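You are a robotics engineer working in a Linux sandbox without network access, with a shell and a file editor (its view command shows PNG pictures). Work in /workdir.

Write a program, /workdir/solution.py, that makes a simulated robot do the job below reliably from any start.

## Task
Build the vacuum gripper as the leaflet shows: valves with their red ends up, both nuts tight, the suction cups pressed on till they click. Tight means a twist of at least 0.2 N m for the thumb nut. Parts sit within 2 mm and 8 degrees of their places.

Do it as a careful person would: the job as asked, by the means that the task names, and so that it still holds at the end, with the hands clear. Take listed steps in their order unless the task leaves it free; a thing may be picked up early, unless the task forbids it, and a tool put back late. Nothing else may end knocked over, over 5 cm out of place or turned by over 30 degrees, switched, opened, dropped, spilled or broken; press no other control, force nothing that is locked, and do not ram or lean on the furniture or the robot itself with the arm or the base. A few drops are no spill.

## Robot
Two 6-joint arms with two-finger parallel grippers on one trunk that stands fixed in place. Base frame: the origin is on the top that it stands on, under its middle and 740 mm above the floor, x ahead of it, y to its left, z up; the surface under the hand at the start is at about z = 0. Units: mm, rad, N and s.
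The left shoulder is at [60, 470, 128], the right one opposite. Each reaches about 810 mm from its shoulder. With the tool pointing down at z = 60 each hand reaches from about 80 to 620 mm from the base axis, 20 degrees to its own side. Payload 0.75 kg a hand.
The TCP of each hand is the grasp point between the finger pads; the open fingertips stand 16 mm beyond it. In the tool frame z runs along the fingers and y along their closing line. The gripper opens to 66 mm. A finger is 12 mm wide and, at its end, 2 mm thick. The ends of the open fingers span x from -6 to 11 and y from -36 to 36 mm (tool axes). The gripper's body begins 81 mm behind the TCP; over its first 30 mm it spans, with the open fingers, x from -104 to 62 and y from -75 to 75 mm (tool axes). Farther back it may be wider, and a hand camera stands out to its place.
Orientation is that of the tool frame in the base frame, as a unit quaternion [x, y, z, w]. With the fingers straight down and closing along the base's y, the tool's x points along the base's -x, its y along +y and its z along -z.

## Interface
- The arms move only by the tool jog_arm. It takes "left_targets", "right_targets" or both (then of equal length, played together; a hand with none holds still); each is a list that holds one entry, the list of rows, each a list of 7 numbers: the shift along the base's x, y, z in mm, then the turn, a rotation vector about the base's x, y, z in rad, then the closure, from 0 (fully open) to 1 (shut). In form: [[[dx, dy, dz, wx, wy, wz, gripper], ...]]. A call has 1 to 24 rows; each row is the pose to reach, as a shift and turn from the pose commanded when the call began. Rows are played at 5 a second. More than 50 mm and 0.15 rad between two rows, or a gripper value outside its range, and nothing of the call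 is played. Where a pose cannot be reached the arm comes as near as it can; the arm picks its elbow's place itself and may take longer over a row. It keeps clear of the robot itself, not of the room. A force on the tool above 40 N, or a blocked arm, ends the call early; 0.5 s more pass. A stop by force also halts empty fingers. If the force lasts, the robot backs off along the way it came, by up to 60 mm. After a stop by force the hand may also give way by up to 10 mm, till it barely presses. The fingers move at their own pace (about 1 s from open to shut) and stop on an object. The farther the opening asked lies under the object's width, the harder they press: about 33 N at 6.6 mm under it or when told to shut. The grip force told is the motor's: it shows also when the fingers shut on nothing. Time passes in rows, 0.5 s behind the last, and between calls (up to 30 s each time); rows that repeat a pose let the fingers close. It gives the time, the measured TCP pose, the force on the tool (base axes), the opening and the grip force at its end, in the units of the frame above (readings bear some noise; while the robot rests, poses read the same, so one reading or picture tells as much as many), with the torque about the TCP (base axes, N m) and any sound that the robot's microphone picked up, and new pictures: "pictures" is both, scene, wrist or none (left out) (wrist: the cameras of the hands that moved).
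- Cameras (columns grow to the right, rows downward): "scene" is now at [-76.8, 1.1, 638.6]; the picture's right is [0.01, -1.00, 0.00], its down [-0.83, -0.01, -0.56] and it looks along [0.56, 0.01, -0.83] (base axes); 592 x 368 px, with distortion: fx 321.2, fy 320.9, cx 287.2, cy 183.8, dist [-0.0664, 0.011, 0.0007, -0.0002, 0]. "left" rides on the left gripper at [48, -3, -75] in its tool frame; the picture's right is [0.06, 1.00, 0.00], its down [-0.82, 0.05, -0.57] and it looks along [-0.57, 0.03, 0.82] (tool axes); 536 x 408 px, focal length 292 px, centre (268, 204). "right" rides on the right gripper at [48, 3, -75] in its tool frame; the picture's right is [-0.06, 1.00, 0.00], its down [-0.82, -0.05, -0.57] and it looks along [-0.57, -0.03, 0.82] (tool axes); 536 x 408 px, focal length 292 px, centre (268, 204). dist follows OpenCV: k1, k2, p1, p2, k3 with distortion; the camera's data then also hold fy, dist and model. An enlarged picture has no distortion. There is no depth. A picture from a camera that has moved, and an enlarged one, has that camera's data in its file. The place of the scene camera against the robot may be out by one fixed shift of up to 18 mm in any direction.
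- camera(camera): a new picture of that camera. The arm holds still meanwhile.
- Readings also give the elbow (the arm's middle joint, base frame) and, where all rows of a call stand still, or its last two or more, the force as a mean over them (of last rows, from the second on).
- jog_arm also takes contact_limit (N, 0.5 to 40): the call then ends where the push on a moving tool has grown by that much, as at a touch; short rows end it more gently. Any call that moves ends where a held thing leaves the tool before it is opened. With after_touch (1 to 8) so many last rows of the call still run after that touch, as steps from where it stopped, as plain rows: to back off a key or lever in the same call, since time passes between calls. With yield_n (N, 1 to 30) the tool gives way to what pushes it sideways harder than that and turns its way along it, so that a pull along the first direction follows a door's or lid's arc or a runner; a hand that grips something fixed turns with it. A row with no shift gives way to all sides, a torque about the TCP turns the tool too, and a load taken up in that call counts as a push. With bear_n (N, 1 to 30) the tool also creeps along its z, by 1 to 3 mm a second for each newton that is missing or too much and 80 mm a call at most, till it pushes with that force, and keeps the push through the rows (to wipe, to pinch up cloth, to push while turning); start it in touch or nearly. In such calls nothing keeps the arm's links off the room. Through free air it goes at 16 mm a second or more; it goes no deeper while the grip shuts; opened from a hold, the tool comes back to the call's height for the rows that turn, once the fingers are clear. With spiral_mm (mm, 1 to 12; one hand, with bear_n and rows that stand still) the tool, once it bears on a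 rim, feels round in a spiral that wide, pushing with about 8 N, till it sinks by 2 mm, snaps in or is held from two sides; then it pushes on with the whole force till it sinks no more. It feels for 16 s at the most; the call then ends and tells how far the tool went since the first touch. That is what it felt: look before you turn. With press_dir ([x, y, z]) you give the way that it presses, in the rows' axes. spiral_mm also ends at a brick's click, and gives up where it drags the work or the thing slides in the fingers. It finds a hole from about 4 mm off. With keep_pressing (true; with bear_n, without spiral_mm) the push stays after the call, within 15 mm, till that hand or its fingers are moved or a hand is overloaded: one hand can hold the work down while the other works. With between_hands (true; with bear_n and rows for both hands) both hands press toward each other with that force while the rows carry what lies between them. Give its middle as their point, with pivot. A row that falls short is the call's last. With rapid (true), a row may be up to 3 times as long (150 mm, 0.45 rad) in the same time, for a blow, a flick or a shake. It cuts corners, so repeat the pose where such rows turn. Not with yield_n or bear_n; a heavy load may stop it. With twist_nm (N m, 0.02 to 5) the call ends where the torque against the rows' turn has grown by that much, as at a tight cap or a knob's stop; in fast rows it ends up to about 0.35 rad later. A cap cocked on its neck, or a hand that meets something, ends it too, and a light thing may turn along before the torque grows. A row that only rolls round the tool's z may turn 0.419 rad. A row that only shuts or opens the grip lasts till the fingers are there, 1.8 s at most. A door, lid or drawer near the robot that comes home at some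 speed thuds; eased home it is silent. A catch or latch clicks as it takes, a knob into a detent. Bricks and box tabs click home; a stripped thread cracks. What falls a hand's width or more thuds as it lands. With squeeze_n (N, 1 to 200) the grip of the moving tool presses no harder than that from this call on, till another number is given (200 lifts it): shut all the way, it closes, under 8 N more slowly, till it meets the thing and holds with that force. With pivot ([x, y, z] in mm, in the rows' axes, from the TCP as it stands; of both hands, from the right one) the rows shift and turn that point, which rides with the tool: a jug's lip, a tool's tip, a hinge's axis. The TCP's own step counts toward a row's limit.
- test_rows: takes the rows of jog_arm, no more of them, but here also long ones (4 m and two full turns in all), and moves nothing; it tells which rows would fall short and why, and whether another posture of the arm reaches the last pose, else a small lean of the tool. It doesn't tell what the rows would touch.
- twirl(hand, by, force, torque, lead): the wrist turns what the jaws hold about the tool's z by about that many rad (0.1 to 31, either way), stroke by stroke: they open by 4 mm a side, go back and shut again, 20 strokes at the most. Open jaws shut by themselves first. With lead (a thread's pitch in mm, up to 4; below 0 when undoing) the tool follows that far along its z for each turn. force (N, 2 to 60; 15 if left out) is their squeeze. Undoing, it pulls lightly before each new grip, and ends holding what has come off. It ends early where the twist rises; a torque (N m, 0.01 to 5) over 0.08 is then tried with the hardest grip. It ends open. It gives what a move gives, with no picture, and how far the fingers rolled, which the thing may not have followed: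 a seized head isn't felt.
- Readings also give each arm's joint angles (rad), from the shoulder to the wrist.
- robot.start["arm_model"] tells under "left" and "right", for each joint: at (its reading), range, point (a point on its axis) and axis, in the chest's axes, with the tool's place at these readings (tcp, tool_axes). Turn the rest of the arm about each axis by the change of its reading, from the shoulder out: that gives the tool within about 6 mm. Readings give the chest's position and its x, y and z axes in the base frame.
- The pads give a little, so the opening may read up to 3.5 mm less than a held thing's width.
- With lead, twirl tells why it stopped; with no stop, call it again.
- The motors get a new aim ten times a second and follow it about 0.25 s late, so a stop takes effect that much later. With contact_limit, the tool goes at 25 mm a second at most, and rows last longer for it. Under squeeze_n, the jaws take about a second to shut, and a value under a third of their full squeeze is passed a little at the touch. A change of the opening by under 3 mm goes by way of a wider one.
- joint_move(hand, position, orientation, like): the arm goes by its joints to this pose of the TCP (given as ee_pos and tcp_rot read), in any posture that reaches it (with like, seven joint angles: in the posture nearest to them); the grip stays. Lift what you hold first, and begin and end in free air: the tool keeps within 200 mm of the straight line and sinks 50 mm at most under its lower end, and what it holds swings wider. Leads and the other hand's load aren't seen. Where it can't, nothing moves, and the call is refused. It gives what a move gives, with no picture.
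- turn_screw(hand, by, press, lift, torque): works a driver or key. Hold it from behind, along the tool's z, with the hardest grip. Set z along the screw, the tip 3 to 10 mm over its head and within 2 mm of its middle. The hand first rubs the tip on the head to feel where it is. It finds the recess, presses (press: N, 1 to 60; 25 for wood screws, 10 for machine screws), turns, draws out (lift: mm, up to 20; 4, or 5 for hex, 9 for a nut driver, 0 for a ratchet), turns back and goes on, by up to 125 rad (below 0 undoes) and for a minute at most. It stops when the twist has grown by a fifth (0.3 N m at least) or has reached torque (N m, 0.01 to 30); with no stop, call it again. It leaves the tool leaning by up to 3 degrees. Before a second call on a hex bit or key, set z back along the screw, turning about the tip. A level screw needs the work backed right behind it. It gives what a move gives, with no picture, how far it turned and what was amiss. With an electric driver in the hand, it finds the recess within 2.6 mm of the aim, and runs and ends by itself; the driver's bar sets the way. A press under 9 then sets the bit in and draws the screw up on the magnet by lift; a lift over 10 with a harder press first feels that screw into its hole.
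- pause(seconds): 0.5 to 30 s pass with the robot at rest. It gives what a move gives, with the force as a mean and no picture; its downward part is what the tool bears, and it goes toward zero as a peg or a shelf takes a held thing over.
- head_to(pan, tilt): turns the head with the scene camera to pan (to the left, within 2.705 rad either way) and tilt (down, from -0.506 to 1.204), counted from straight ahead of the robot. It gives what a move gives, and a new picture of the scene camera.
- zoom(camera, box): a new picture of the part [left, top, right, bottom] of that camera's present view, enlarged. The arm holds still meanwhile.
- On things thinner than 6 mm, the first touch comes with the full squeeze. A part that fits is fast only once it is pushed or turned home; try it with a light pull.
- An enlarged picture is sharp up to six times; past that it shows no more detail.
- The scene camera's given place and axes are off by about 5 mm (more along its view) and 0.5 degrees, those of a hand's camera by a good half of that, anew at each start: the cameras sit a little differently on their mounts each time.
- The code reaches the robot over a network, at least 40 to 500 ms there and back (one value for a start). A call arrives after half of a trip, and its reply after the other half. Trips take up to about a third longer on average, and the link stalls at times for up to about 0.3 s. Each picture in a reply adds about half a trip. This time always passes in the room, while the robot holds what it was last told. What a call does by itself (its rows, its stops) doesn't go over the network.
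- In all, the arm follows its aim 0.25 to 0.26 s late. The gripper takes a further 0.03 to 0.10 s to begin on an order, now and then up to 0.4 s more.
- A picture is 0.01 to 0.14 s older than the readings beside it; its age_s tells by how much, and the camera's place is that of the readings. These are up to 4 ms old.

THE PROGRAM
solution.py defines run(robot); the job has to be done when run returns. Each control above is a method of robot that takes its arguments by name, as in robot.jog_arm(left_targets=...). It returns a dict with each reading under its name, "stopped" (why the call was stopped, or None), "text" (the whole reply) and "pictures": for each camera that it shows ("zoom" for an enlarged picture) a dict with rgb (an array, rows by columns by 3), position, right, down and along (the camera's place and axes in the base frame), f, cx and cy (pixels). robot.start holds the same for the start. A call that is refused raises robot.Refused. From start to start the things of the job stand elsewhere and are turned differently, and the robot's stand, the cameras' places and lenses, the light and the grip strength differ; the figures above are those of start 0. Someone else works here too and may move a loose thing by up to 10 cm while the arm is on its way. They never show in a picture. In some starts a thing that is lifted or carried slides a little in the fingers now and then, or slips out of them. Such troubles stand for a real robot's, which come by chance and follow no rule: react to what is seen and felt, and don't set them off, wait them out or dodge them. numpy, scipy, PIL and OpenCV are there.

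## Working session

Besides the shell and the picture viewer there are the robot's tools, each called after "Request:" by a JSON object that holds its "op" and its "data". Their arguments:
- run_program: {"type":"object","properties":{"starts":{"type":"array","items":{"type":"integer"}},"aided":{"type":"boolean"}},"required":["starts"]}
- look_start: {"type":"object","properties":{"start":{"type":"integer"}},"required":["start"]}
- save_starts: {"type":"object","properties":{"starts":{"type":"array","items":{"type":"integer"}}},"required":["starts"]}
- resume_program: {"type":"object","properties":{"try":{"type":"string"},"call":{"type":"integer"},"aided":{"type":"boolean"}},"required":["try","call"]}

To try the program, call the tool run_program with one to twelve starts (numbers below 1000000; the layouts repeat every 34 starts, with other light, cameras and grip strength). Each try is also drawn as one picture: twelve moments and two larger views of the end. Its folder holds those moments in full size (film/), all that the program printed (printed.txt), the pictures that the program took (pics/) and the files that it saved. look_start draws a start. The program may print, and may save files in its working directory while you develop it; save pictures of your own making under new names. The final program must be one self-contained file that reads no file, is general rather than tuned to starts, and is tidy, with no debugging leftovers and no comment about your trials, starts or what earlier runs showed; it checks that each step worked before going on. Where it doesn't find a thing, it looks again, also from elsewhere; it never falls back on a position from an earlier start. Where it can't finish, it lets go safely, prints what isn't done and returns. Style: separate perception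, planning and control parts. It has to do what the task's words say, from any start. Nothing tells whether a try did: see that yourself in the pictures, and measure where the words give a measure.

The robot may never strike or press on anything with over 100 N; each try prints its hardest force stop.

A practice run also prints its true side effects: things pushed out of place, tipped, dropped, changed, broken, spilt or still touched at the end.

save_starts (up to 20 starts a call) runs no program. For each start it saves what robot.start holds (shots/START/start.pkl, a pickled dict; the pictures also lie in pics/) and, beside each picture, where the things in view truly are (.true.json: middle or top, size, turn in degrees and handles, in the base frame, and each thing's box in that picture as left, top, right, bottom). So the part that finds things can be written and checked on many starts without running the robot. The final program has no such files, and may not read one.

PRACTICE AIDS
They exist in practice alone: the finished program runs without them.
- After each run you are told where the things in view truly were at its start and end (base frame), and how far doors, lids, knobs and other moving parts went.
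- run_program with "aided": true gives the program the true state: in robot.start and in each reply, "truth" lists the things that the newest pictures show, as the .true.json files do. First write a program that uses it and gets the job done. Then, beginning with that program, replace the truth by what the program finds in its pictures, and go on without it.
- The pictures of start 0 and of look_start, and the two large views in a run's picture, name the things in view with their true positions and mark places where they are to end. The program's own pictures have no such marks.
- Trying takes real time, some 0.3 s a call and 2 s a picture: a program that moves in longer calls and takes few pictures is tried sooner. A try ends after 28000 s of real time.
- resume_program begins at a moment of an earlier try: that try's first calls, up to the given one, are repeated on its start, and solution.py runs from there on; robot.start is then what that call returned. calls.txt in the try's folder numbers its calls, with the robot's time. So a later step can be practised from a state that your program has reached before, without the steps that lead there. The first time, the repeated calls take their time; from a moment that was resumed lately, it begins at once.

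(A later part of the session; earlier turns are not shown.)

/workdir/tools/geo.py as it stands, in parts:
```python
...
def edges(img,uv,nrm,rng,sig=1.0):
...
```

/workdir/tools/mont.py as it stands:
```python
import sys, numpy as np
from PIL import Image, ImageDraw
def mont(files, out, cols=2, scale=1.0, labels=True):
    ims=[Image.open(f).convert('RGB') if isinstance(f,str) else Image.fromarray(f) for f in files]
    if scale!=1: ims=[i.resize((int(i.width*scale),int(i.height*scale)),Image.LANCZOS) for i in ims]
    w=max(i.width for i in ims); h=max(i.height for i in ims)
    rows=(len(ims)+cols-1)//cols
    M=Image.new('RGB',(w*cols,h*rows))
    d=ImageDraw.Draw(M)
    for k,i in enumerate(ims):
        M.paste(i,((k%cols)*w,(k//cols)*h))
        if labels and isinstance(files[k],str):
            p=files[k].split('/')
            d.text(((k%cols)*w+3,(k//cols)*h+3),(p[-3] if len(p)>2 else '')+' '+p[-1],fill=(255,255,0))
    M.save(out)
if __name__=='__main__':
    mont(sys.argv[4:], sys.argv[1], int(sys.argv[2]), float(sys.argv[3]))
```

View /workdir/v/a.png

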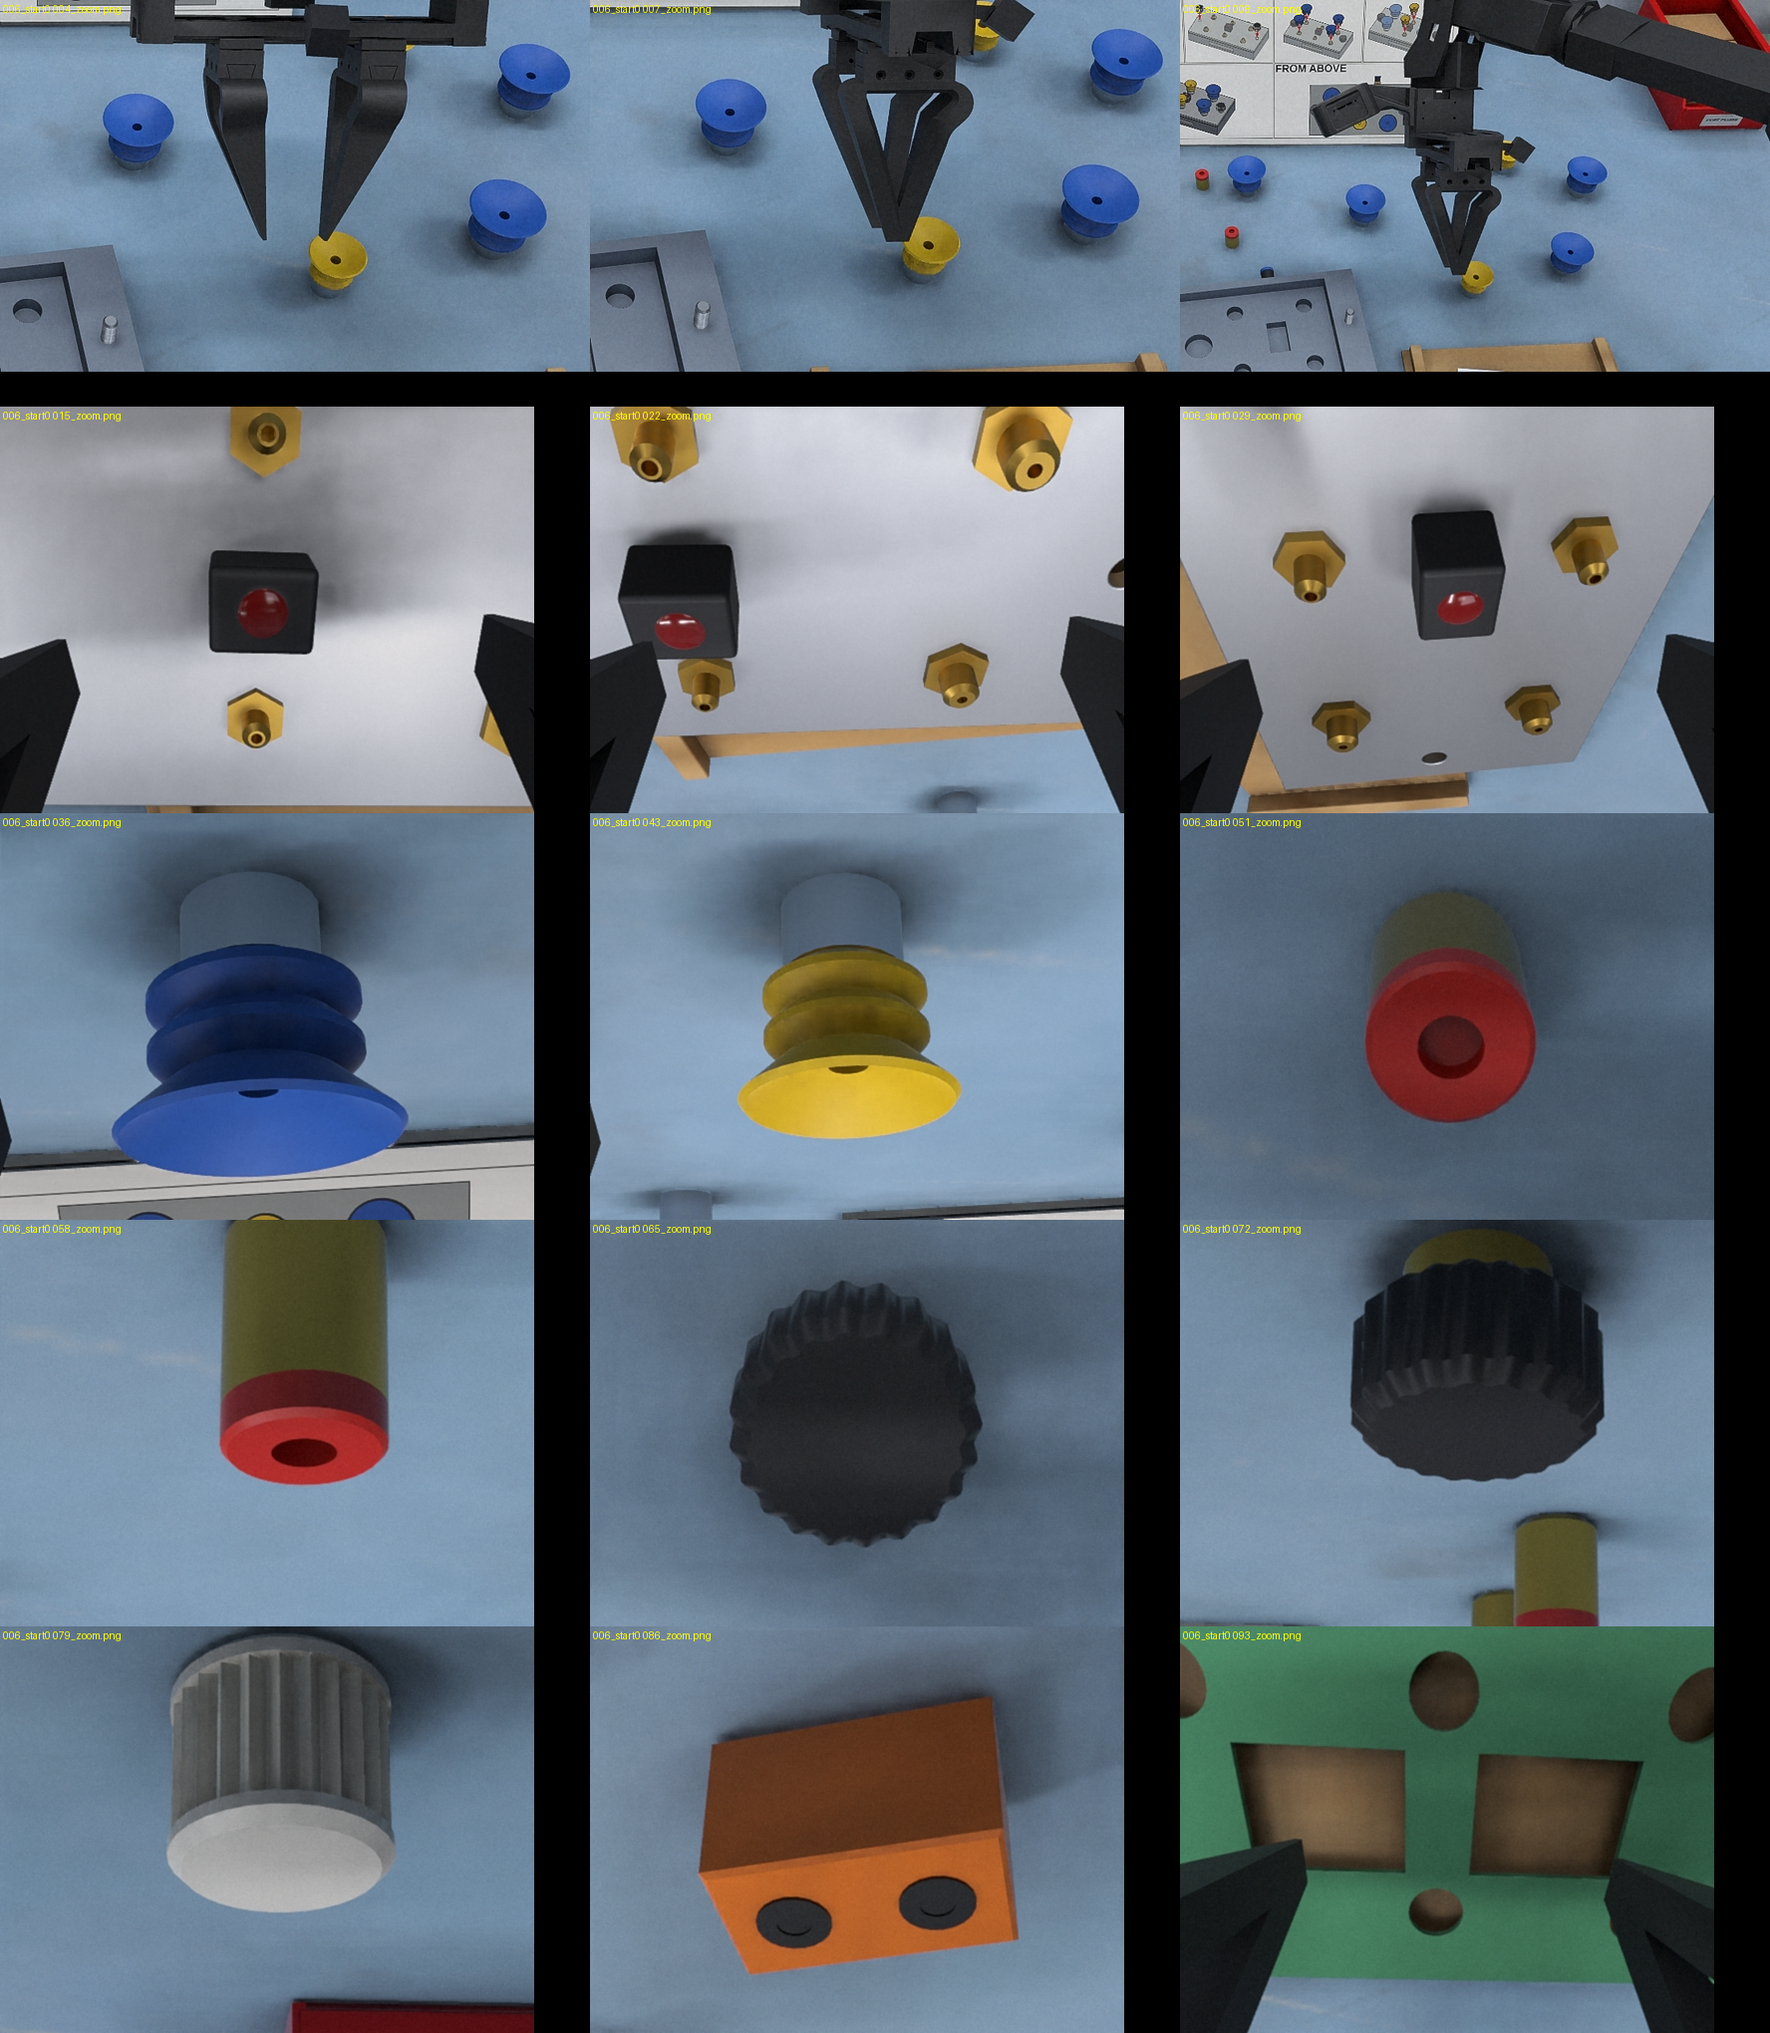

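```bash
cd /workdir; mkdir -p src; cat > src/a_geometry.py <<'EOF'
"""Builds the vacuum gripper of the leaflet with two arms.

The file has four parts: geometry and part models, perception, planning and control.
Lengths are in mm and angles in rad; a pose is a 4 x 4 matrix.
"""
import itertools
from dataclasses import dataclass, field
from functools import cached_property

import cv2
import numpy as np
from scipy.optimize import least_squares
from scipy.spatial import ConvexHull
from scipy.spatial.transform import Rotation

cv2.setNumThreads(1)

# ======================================================================================
# Geometry
# ======================================================================================

UP = np.array([0.0, 0.0, 1.0])


def pose_of(position=(0, 0, 0), turn=(0, 0, 0)):
    """Pose from a position and either a rotation vector or a rotation matrix."""
    turn = np.asarray(turn, float)
    pose = np.eye(4)
    pose[:3, :3] = turn if turn.ndim == 2 else cv2.Rodrigues(turn)[0]
    pose[:3, 3] = position
    return pose


def upright(x, y, z=0.0, yaw=0.0):
    return pose_of((x, y, z), (0, 0, yaw))


def inverse(pose):
    return pose_of(-pose[:3, 3] @ pose[:3, :3], pose[:3, :3].T)


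def carry(pose, points):
    return np.asarray(points, float) @ pose[:3, :3].T + pose[:3, 3]


def shifted(pose, shift):
    return pose_of(shift) @ pose


def turn_about(point, turn):
    return pose_of(point, turn) @ pose_of(-np.asarray(point, float))


def turn_vector(matrix):
    return Rotation.from_matrix(matrix[:3, :3]).as_rotvec()


def difference(pose, origin):
    """Shift and turn, in the common frame, that lead from origin to pose."""
    return np.r_[pose[:3, 3] - origin[:3, 3], turn_vector(pose[:3, :3] @ origin[:3, :3].T)]


def yaw_of(pose):
    return float(np.arctan2(pose[1, 0], pose[0, 0]))


def lean_of(pose):
    return float(np.arccos(np.clip(pose[2, 2], -1, 1)))


def levelled(pose, z=0.0):
    return upright(pose[0, 3], pose[1, 3], z, yaw_of(pose))


def wrap(angle, period=2 * np.pi):
    return (angle + period / 2) % period - period / 2


def unit(vectors):
    return vectors / np.maximum(np.linalg.norm(vectors, axis=-1, keepdims=True), 1e-9)


def length(vector):
    return float(np.linalg.norm(vector))


def ring(x, y, z, radius, count=32):
    angle = np.arange(count) * 2 * np.pi / count
    return np.c_[x + radius * np.cos(angle), y + radius * np.sin(angle), np.full(count, z)]


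def rectangle(x, y, z, width, depth):
    corners = ((-1, -1), (1, -1), (1, 1), (-1, 1))
    return np.array([(x + i * width / 2, y + j * depth / 2, z) for i, j in corners])


def block(x, y, width, depth, low, high):
    return np.r_[rectangle(x, y, low, width, depth), rectangle(x, y, high, width, depth)]


def turned(profile, x=0.0, y=0.0, count=32):
    """Corners of a convex body of revolution with the given (radius, height) profile."""
    return np.concatenate([ring(x, y, z, radius, count) for radius, z in profile])


def along_loop(corners, spacing):
    """Evenly spaced points on a closed polygon, and the polygon's direction at each."""
    sides = np.roll(corners, -1, axis=0) - corners
    ends = np.cumsum(np.linalg.norm(sides, axis=1))
    count = max(12, int(ends[-1] / spacing))
    way = (np.arange(count) + 0.5) * ends[-1] / count
    side = np.searchsorted(ends, way)
    direction = unit(sides[side])
    return corners[side] + sides[side] - direction * (ends[side] - way)[:, None], direction


class Solid:
    """A convex body, given by its corners."""

    def __init__(self, corners):
        self.corners = np.asarray(corners, float)

    @cached_property
    def planes(self):
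        return np.unique(ConvexHull(self.corners).equations.round(4), axis=0)

    def distance(self, points):
        """Signed distance of the points from the body; a little short beside its edges."""
        return (points @ self.planes[:, :3].T + self.planes[:, 3]).max(axis=1)

    def hides(self, points, eye, margin):
        """Which points the body, grown by the margin, hides from the eye."""
        start = points @ self.planes[:, :3].T + self.planes[:, 3] - margin
        rate = (eye - points) @ self.planes[:, :3].T
        crossing = -start / np.where(abs(rate) < 1e-9, 1e-9, rate)
        enter = np.where(rate < -1e-9, crossing, 0).max(axis=1)
        leave = np.where(rate < -1e-9, 1, crossing).min(axis=1)
        return np.maximum(enter, 0) < np.minimum(leave, 1)


class Shape:
    """A body made of convex solids, with the closed edges that show on it."""

    def __init__(self, solids, loops=(), spacing=4.0):
        self.solids = [Solid(corners) for corners in solids]
        samples = [along_loop(loop, spacing) for loop in loops]
        self.points = np.concatenate([s[0] for s in samples]) if samples else None
        self.tangents = np.concatenate([s[1] for s in samples]) if samples else None

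    @cached_property
    def corners(self):
        return np.concatenate([solid.corners for solid in self.solids])

    def distance(self, points):
        return np.min([solid.distance(points) for solid in self.solids], axis=0)

    def contour(self, view):
        """Points and directions of the edges seen by a camera in whose frame the body has
        the pose `view`: its listed edges if it has any, else its outline."""
        if self.points is None:
            return self._outline(view)
        eye = inverse(view)[:3, 3]
        seen = ~np.any([s.hides(self.points, eye, -0.3) for s in self.solids], axis=0)
        return self.points[seen], self.tangents[seen]

    def _outline(self, view):
        eye = inverse(view)[:3, 3]
        points, tangents = [], []
        for solid in self.solids:
            local = carry(view, solid.corners)
            flat = (1000 * local[:, :2] / np.maximum(local[:, 2:], 1)).astype(np.float32)
            hull = cv2.convexHull(flat, returnPoints=False)[:, 0]
            rim, direction = along_loop(solid.corners[hull], 1.0)
            behind = rim + (rim - eye)
            free = np.ones(len(rim), bool)
            for other in self.solids:
                if other is not solid:
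                    free &= ~other.hides(behind, eye, 0.1)
            points.append(rim[free])
            tangents.append(direction[free])
        return np.concatenate(points), np.concatenate(tangents)
EOF
cat > src/c_vision.py <<'EOF'


# ======================================================================================
# Perception
# ======================================================================================

class Picture:
    """An undistorted picture with its camera's pose as the robot reads it."""

    def __init__(self, data):
        self.rgb = np.asarray(data["rgb"], np.uint8)
        self.f = float(data["f"])
        self.centre = np.array([data["cx"], data["cy"]], float)
        self.size = np.array(self.rgb.shape[1::-1])
        axes = np.array([data["right"], data["down"], data["along"]], float).T
        self.read_pose = pose_of(data["position"], Rotation.from_matrix(axes).as_matrix())
        self.pose = self.read_pose
        self.covered = np.zeros(self.rgb.shape[:2], np.uint8)

    @cached_property
    def smooth(self):
        return cv2.GaussianBlur(self.rgb.astype(np.float32), (0, 0), 0.9)

    def project(self, local):
        return self.centre + self.f * local[..., :2] / np.maximum(local[..., 2:], 1.0)

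    def pixel(self, points):
        return self.project(carry(inverse(self.pose), points))

    def on_level(self, pixels, z):
        """Where the rays through the pixels meet the height z."""
        flat = (np.asarray(pixels, float) - self.centre) / self.f
        rays = np.concatenate([flat, np.ones_like(flat[..., :1])], axis=-1) @ self.pose[:3, :3].T
        return self.pose[:3, 3] + rays * (z - self.pose[2, 3]) / np.minimum(rays[..., 2:], -0.05)

    def mask_of(self, shape, view, margin=0):
        """The pixels that a shape with the pose `view` in the camera's frame takes up."""
        mask = np.zeros_like(self.covered)
        for solid in shape.solids:
            pixels = self.project(carry(view, solid.corners)).clip(-8000, 8000)
            hull = cv2.convexHull(pixels.astype(np.int32))
            cv2.fillConvexPoly(mask, hull, 1)
            if margin:
                cv2.polylines(mask, [hull], True, 1, 2 * int(margin))
        return mask

    def shows(self, pixels, border=3):
        inside = ((pixels > border) & (pixels < self.size - border)).all(axis=-1)
        index = pixels.astype(int).clip(0, self.size - 1)
        return inside & (self.covered[index[..., 1], index[..., 0]] == 0)

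    def sample(self, image, pixels):
        at = (pixels - 0.5).astype(np.float32)
        return cv2.remap(image, at[..., 0], at[..., 1], cv2.INTER_LINEAR,
                         borderMode=cv2.BORDER_REPLICATE)

    def contrast(self, tint):
        """The picture as one weighted sum of its colours, or whole if no tint is given."""
        return self.smooth if tint is None else self.smooth @ np.float32(tint)


@dataclass
class Fit:
    """A shape's pose in a camera's frame, and how well the picture bears it out."""
    view: np.ndarray
    matched: int
    visible: int
    information: np.ndarray

    @property
    def share(self):
        return self.matched / max(self.visible, 1)


def projected_contour(picture, shape, view):
    points, tangents = shape.contour(view)
    pixels = picture.project(carry(view, points))
    direction = unit(picture.project(carry(view, points + 0.1 * tangents)) - pixels)
    return points, pixels, np.c_[direction[:, 1], -direction[:, 0]]


def nearest_edges(picture, image, pixels, normals, reach):
    """Offset along each normal to the clearest edge within reach, and its strength.
    In a one-channel image only edges that fall along the normal count."""
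    steps = np.arange(-reach - 1, reach + 1.01, 0.5)
    line = pixels[:, None] + steps[:, None] * normals[:, None]
    aside = 1.5 * np.c_[-normals[:, 1], normals[:, 0]][:, None]
    profile = sum(picture.sample(image, line + k * aside) for k in (-1, 0, 1)) / 3
    slope = profile[:, :-2] - profile[:, 2:]
    if slope.ndim == 3:
        slope = 100 * np.linalg.norm(slope, axis=2) / (np.median(profile.mean(2), 1)[:, None] + 20)
    steps = steps[1:-1]
    peak = (slope[:, 1:-1] >= slope[:, :-2]) & (slope[:, 1:-1] >= slope[:, 2:])
    favour = np.exp(-0.8 * (steps[1:-1] / reach) ** 2)
    best = np.where(peak, slope[:, 1:-1] * favour, -1).argmax(axis=1)
    rows = np.arange(len(best))
    before, at, after = (slope[rows, best + k] for k in range(3))
    fine = np.clip(0.5 * (before - after) / np.minimum(before - 2 * at + after, -1e-6), -1, 1)
    return steps[best + 1] + 0.5 * fine, np.where(peak[rows, best], at, 0)


def fit_shape(picture, shape, view, spread, tint=None, reach=6.0, prior=None, grain=0.4):
    """Moves a shape from the pose `view` until its contour lies on the picture's edges.
    `spread` says how far it may shift and turn from `prior`, along its own axes."""
    image = picture.contrast(tint)
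    prior = view if prior is None else prior
    stiffness = np.diag(1 / np.square(spread))
    fit = Fit(view, 0, 0, stiffness)
    for span in np.geomspace(reach, 2.0, 8):
        points, pixels, normals = projected_contour(picture, shape, view)
        shown = picture.shows(pixels)
        if shown.sum() < 8:
            return Fit(view, 0, int(shown.sum()), stiffness)
        points, pixels, normals = points[shown], pixels[shown], normals[shown]
        offsets, strength = nearest_edges(picture, image, pixels, normals, span)
        usable = (strength > 2.0) & picture.shows(pixels + offsets[:, None] * normals)
        local = carry(view, points)
        pull = np.c_[normals, -(normals * local[:, :2]).sum(1) / local[:, 2]] / local[:, 2:]
        pull = picture.f * pull @ view[:3, :3]
        jacobian = np.c_[pull, np.cross(points, pull)]
        away = difference(inverse(prior) @ view, np.eye(4))
        scale = max(span / 4, grain)
        step = np.zeros(6)
        for width in (3 * scale, 2 * scale, scale, scale):
            weight = usable / (1 + ((offsets - jacobian @ step) / width) ** 2) / (3 * scale) ** 2
            information = jacobian.T @ (jacobian * weight[:, None]) + stiffness
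            step = np.linalg.solve(information, jacobian.T @ (weight * offsets) - stiffness @ away)
        view = view @ pose_of(step[:3], step[3:])
        matched = usable & (abs(offsets - jacobian @ step) < 2 * grain)
        fit = Fit(view, int(matched.sum()), len(points), information)
    return fit
EOF
cat > tools/dims.py <<'EOF'
import sys,json; sys.path.insert(0,'tools')
exec(open('src/a_geometry.py').read()+open('src/c_vision.py').read())
from PIL import Image
from mont import mont
def load(f):
    d=json.load(open(f.replace('.png','.json'))); d['rgb']=np.array(Image.open(f).convert('RGB')); return Picture(d)
def overlay(p,shape,view,col=(255,255,0),im=None):
    im=p.rgb.copy() if im is None else im
    _,px,n=projected_contour(p,shape,view)
    for (u,v),ok in zip(px,p.shows(px)):
        if ok: cv2.circle(im,(int(u),int(v)),1,col,-1)
    return im
def tune(make,g,pics,views,tint,spread,reaches=(12,8,5,3,3),gs=2.0,grain=.4):
    keys=list(g); g=dict(g); g0=dict(g); v0=list(views); views=list(views)
    for reach in reaches:
        shape=make(g); M=[]
        views=[fit_shape(p,shape,v,spread,tint,reach,prior=a,grain=grain).view for p,v,a in zip(pics,views,v0)]
        for p,v in zip(pics,views):
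            _,px,n=projected_contour(p,shape,v); o,s=nearest_edges(p,p.contrast(tint),px,n,reach); ok=(s>2)&p.shows(px)
            M.append((px[ok],(px+o[:,None]*n)[ok]))
        def f(x):
            gg={k:g[k]+x[i] for i,k in enumerate(keys)}; sh=make(gg); out=[]
            for k,(p,v) in enumerate(zip(pics,views)):
                y=x[len(keys)+6*k:][:6]; v=v@pose_of(y[:3],y[3:])
                _,px,n=projected_contour(p,sh,v)
                j=np.linalg.norm(M[k][0][:,None]-px[None],axis=2).argmin(1)
                out.append(((M[k][1]-px[j])*n[j]).sum(1)); out.append(difference(inverse(v0[k])@v,np.eye(4))/spread)
            out.append([(gg[k]-g0[k])/gs for k in keys])
            return np.concatenate(out)
        n=len(keys)+6*len(pics); x=np.zeros(n); h=np.r_[[.1]*len(keys),np.tile([.1]*3+[.002]*3,len(pics))]
        for _ in range(2):
            r=f(x); Jm=np.stack([(f(x+np.eye(n)[i]*h[i])-f(x-np.eye(n)[i]*h[i]))/(2*h[i]) for i in range(n)],1)
            w=1/(1+(r/max(reach/4,.7))**2); x-=np.linalg.solve(Jm.T@(Jm*w[:,None])+np.diag(1e-3/h**2),Jm.T@(w*r))
        g={k:g[k]+x[i] for i,k in enumerate(keys)}
        views=[v@pose_of(y[:3],y[3:]) for v,y in zip(views,x[len(keys):].reshape(-1,6))]
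    print({k:round(float(v),2) for k,v in g.items()},'med',np.median(abs(r)).round(2))
    return g,views
EOF
cat > tools/d1.py <<'EOF'
exec(open('tools/dims.py').read())
np.set_printoptions(precision=2,suppress=True)
R5='runs/005_start0/pics/%03d_zoom.png'; R6='runs/006_start0/pics/%03d_zoom.png'; R3='runs/003_start0/pics/%03d_zoom.png'
ims=[]
def guess(p,px,z,yaw=0):
    return inverse(p.pose)@upright(*p.on_level(px,z)[:2],0,yaw)
def job(name,make,g,items,tint,spread=(5,5,3,.03,.03,1e-3),**kw):
    pics=[load(i[0]) for i in items]; views=[guess(p,*i[1:]) for p,i in zip(pics,items)]
    print(name,end=' '); g,views=tune(make,g,pics,views,tint,np.array(spread),**kw)
    for p,v in zip(pics,views):
        ims.append(overlay(p,make(g),v)); print('   ',(p.pose@v)[:3,3],(p.pose@v)[:3,2])
WARM=(.5,0,-.5)
job('valve',lambda g:Shape([turned([(7.4-g['c0'],0),(7.4,g['c0']),(7.4,22-g['c']),(7.4-g['c'],22)])]),dict(c0=.8,c=.8),[(R6%51,(272,235),22),(R6%58,(305,232),22),(R3%14,(495,97),22)],WARM,reaches=(25,12,8,4,3))
job('nut',lambda g:Shape([turned([(g['r']-g['c0'],g['z0']),(g['r'],g['z0']+g['c0']),(g['r'],20-g['c']),(g['r']-g['c'],20)])]),dict(r=13,z0=5,c0=1,c=1.5),[(R6%65,(268,215),20),(R6%72,(300,210),20),(R3%16,(332,142),20)],(-.33,-.33,-.33),reaches=(25,12,8,6,6),grain=1.5)
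job('filter',lambda g:Shape([turned([(12.4-g['c0'],0),(12.4,g['c0']),(12.4,22-g['c']),(12.4-g['c'],22)])]),dict(c0=1,c=1.2),[(R6%79,(283,231),22)],(1,0,-.8),reaches=(25,12,8,4,3))
job('ejector',lambda g:Shape([np.r_[block(0,0,g['w'],g['h'],0,22)]]),dict(w=18,h=32),[(R6%86,(275,283),22,-.35),(R3%14,(322,152),22,-.35)],WARM,(5,5,3,.03,.03,.1),reaches=(25,12,8,4,3))
def cup(g): return Shape([turned([(g['r0'],g['z0']),(g['r'],g['h']-g['c']),(g['r']-g['c'],g['h'])]),turned([(g['rb']-3,g['z1']-2.5),(g['rb'],g['z1']-.5),(g['rb'],g['z1']+.5),(g['rb']-3,g['z1']+2.5)]),turned([(g['rb']-3,g['z2']-2.5),(g['rb'],g['z2']-.5),(g['rb'],g['z2']+.5),(g['rb']-3,g['z2']+2.5)])])
job('large',lambda g:cup(dict(g,h=36,z0=26)),dict(r0=10,r=20,c=1,rb=15.5,z1=15,z2=22),[(R5%31,(258,228),36),(R5%38,(258,268),36),(R6%36,(260,322),36),(R3%15,(321,140),36)],(-.5,0,.5),reaches=(25,12,8,4,3))
job('small',lambda g:cup(dict(g,z0=26)),dict(r0=8,r=15,c=1,rb=11.5,z1=15,z2=22,h=34),[(R5%45,(259,238),34),(R6%43,(260,292),34),('runs/002_start0/pics/008_zoom.png',(354,255),34)],WARM,reaches=(25,12,8,4,3))
mont(ims,'v/a.png',4,.75)
EOF
time python3 tools/d1.py
```

```text
valve {'c0': 1.42, 'c': 0.37} med 0.22
    [406.35 311.65   1.78] [-0.02  0.03  1.  ]
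    [398.94 314.49  -2.8 ] [-0.01  0.02  1.  ]
    [518.93  61.38  -3.11] [-0.01  0.    1.  ]
nut {'r': 13.71, 'z0': 8.92, 'c0': 0.98, 'c': 1.14} med 0.72
    [421.95 228.46   0.65] [-0.01  0.01  1.  ]
    [415.41 231.47  -3.11] [-0.05  0.02  1.  ]
    [165.63  89.86   0.04] [-0.01  0.01  1.  ]
filter {'c0': 0.16, 'c': 1.7} med 0.3
    [473.87 383.    -1.4 ] [0.06 0.04 1.  ]
ejector {'w': 16.96, 'h': 32.6} med 0.14
    [475.74 143.35   0.35] [-0.03  0.03  1.  ]
    [488.49 134.39  -3.74] [-0.1  -0.02  0.99]
large {'r0': 2.07, 'r': 20.9, 'c': 0.65, 'rb': 15.92, 'z1': 15.47, 'z2': 23.53} med 0.21
    [ 453.8  -107.23    4.93] [-0.01  0.01  1.  ]
    [ 452.82 -107.07    4.07] [-0.01  0.01  1.  ]
    [ 452.61 -106.9     3.4 ] [-0.01  0.01  1.  ]
    [ 465.98 -115.47    0.73] [-0.02  0.01  1.  ]
small {'r0': 7.08, 'r': 15.83, 'c': 0.75, 'rb': 12.05, 'z1': 15.06, 'z2': 21.59, 'h': 31.79} med 0.15
    [ 356.16 -208.93    3.54] [-0.01  0.01  1.  ]
    [ 356.49 -208.82    3.05] [-0.02  0.01  1.  ]
    [ 370.96 -217.87    0.45] [-0.    0.01  1.  ]
real	0m16.627s
user	0m16.409s
sys	0m0.155s
```

View /workdir/v/a.png

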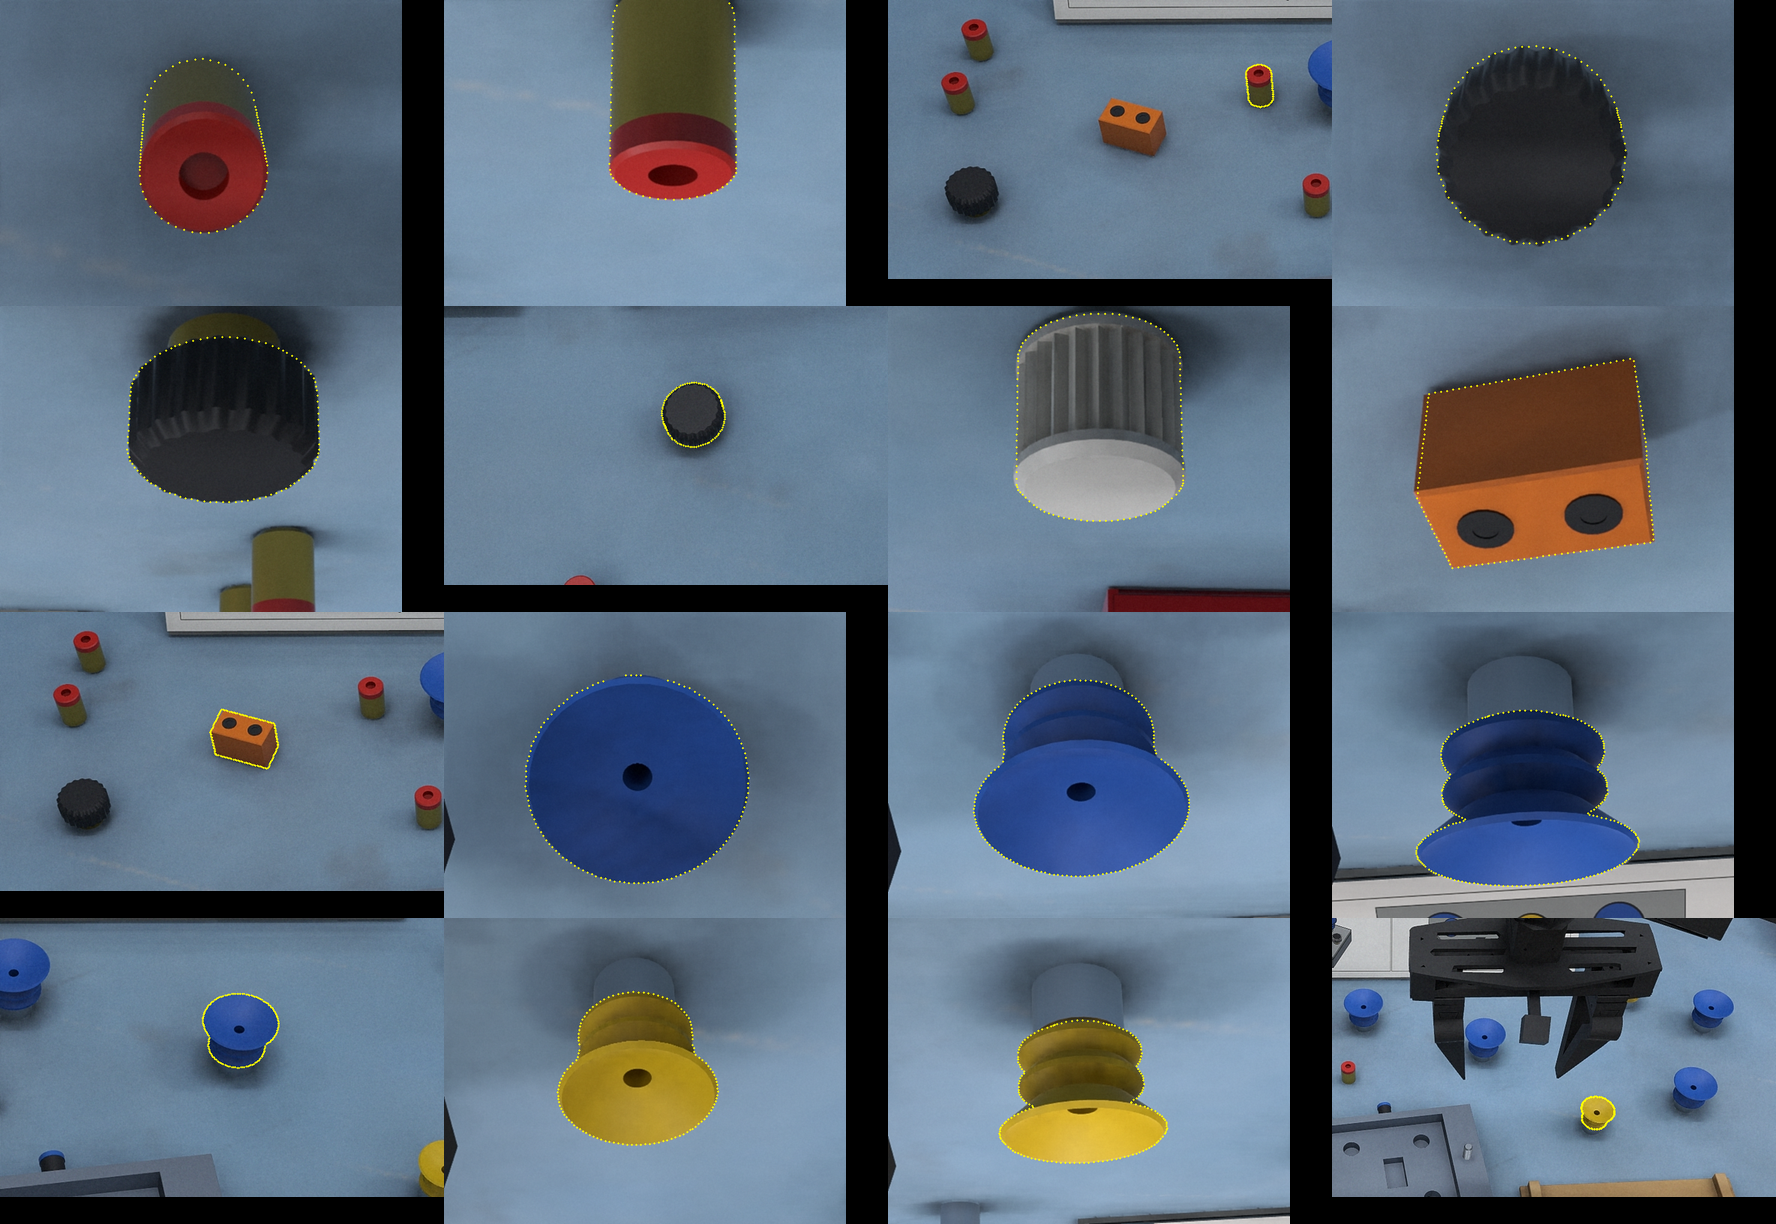

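```bash
cd /workdir; cat > tools/d2.py <<'EOF'
exec(open('tools/dims.py').read())
import pickle
np.set_printoptions(precision=2,suppress=True)
R5='runs/005_start0/pics/%03d_zoom.png'; R6='runs/006_start0/pics/%03d_zoom.png'; R3='runs/003_start0/pics/%03d_zoom.png'
ims=[]
def guess(p,px,z,yaw=0,tilt=(0,0,0)):
    return inverse(p.pose)@pose_of(p.on_level(px,z),tilt)@upright(0,0,0,yaw)
def job(name,make,g,pics,views,tint,spread,**kw):
    print(name,end=' '); g,views=tune(make,g,pics,views,tint,np.array(spread),**kw)
    for p,v in zip(pics,views):
        ims.append(overlay(p,make(g),v)); print('   ',(p.pose@v)[:3,3],(p.pose@v)[:3,2],np.degrees(yaw_of(p.pose@v)))
def dark(p): p.covered=cv2.dilate(cv2.morphologyEx((p.rgb.max(2)<55).astype(np.uint8),cv2.MORPH_OPEN,np.ones((15,15))),np.ones((9,9))); return p
def gasket(g): return Shape([],[rectangle(0,0,0,240,g['H'])]+[ring(i*g['bx'],j*g['by'],0,g['br']) for i in(-1,0,1) for j in(-1,1)]+[ring(i*g['sx'],0,0,g['sr']) for i in(-1,1)]+[rectangle(i*g['wx'],0,0,g['ww'],g['wh']) for i in(-1,1)],3)
Shape.contour0=Shape.contour
Shape.contour=lambda s,v:(s.points,s.tangents) if not s.solids else s.contour0(v)
pics=[load('runs/002_start0/pics/005_zoom.png'),load(R3%12),dark(load(R6%93)),dark(load('runs/006_start0/pics/092_left.png'))]
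views=[guess(pics[0],(302,191),17,1.58),guess(pics[1],(347,160),17,1.58),guess(pics[2],(260,187),17,1.57)]; views.append(views[2])
job('gasket',gasket,dict(H=120,bx=68,by=32,br=8.5,sx=105,sr=4.7,wx=30,ww=44,wh=36),pics,views,None,(8,8,8,.05,.05,.05),reaches=(12,8,5,3,3))
def plate(g): return Shape([],[rectangle(0,0,0,240,120)]+[ring(i*68,j*32,g['nz'],g['nr']) for i in(-1,1) for j in(-1,1)]+[ring(0,j*32,g['sz'],g['nr2']) for j in(-1,1)]+[ring(i*g['sx'],0,0,g['sr']) for i in(-1,1)]+[ring(0,0,g['bz'],g['lr'])],1.5)
pics=[load('runs/002_start0/pics/006_zoom.png')]+[dark(load('runs/006_start0/pics/%03d_right.png'%i)) for i in (14,21,28)]
p=pics[0]; px=(np.array([(822,584),(1324,621),(1372,867),(825,817)])-[710,489])/1.2
ok,rv,tv=cv2.solvePnP(np.array([(120,-60,0),(-120,-60,0),(-120,60,0),(120,60,0.)]),px,np.array([[p.f,0,p.centre[0]],[0,p.f,p.centre[1]],[0,0,1]]),None,flags=cv2.SOLVEPNP_IPPE)
v=pose_of(tv[:,0],rv[:,0]); W=p.pose@v; print(W)
W2=shifted(W,[-12+2,8.5-2,2+5])
views=[v]+[inverse(q.pose)@W2 for q in pics[1:]]
job('plate',plate,dict(nz=12,nr=2,sz=11,nr2=2,sx=105,sr=4.7,bz=20,lr=5),pics,views,None,(8,8,8,.05,.05,.05),reaches=(12,8,5,3,3))
mont(ims,'v/a.png',3,1)
EOF
time python3 tools/d2.py
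```

```text
gasket {'H': 119.83, 'bx': 68.0, 'by': 31.98, 'br': 8.95, 'sx': 105.05, 'sr': 4.7, 'wx': 33.0, 'ww': 46.01, 'wh': 35.99} med 0.1
    [283.98 298.23  14.66] [-0.    0.01  1.  ] 90.09067153163149
    [283.78 298.43  14.65] [-0.    0.01  1.  ] 90.10320030938419
    [269.18 306.68  17.24] [-0.01  0.03  1.  ] 90.73084384717622
    [269.18 306.67  17.25] [-0.01  0.03  1.  ] 90.7405590212676
[[   0.12   -0.99   -0.08  202.44]
 [   0.99    0.12    0.07 -298.46]
 [  -0.06   -0.09    0.99   15.22]
 [   0.      0.      0.      1.  ]]
plate {'nz': 12.17, 'nr': 1.2, 'sz': 13.77, 'nr2': 1.94, 'sx': 104.92, 'sr': 4.88, 'bz': 22.83, 'lr': 6.45} med 0.15
    [ 200.92 -297.85   17.54] [-0.09  0.07  0.99] 83.16221409601322
    [ 187.45 -287.97   21.49] [-0.09  0.06  0.99] 83.55124099365202
    [ 187.74 -288.02   21.17] [-0.1   0.06  0.99] 83.44159221335511
    [ 185.26 -291.02   19.31] [-0.11  0.05  0.99] 83.64813287110978
real	0m40.056s
user	0m37.026s
sys	0m5.059s
```

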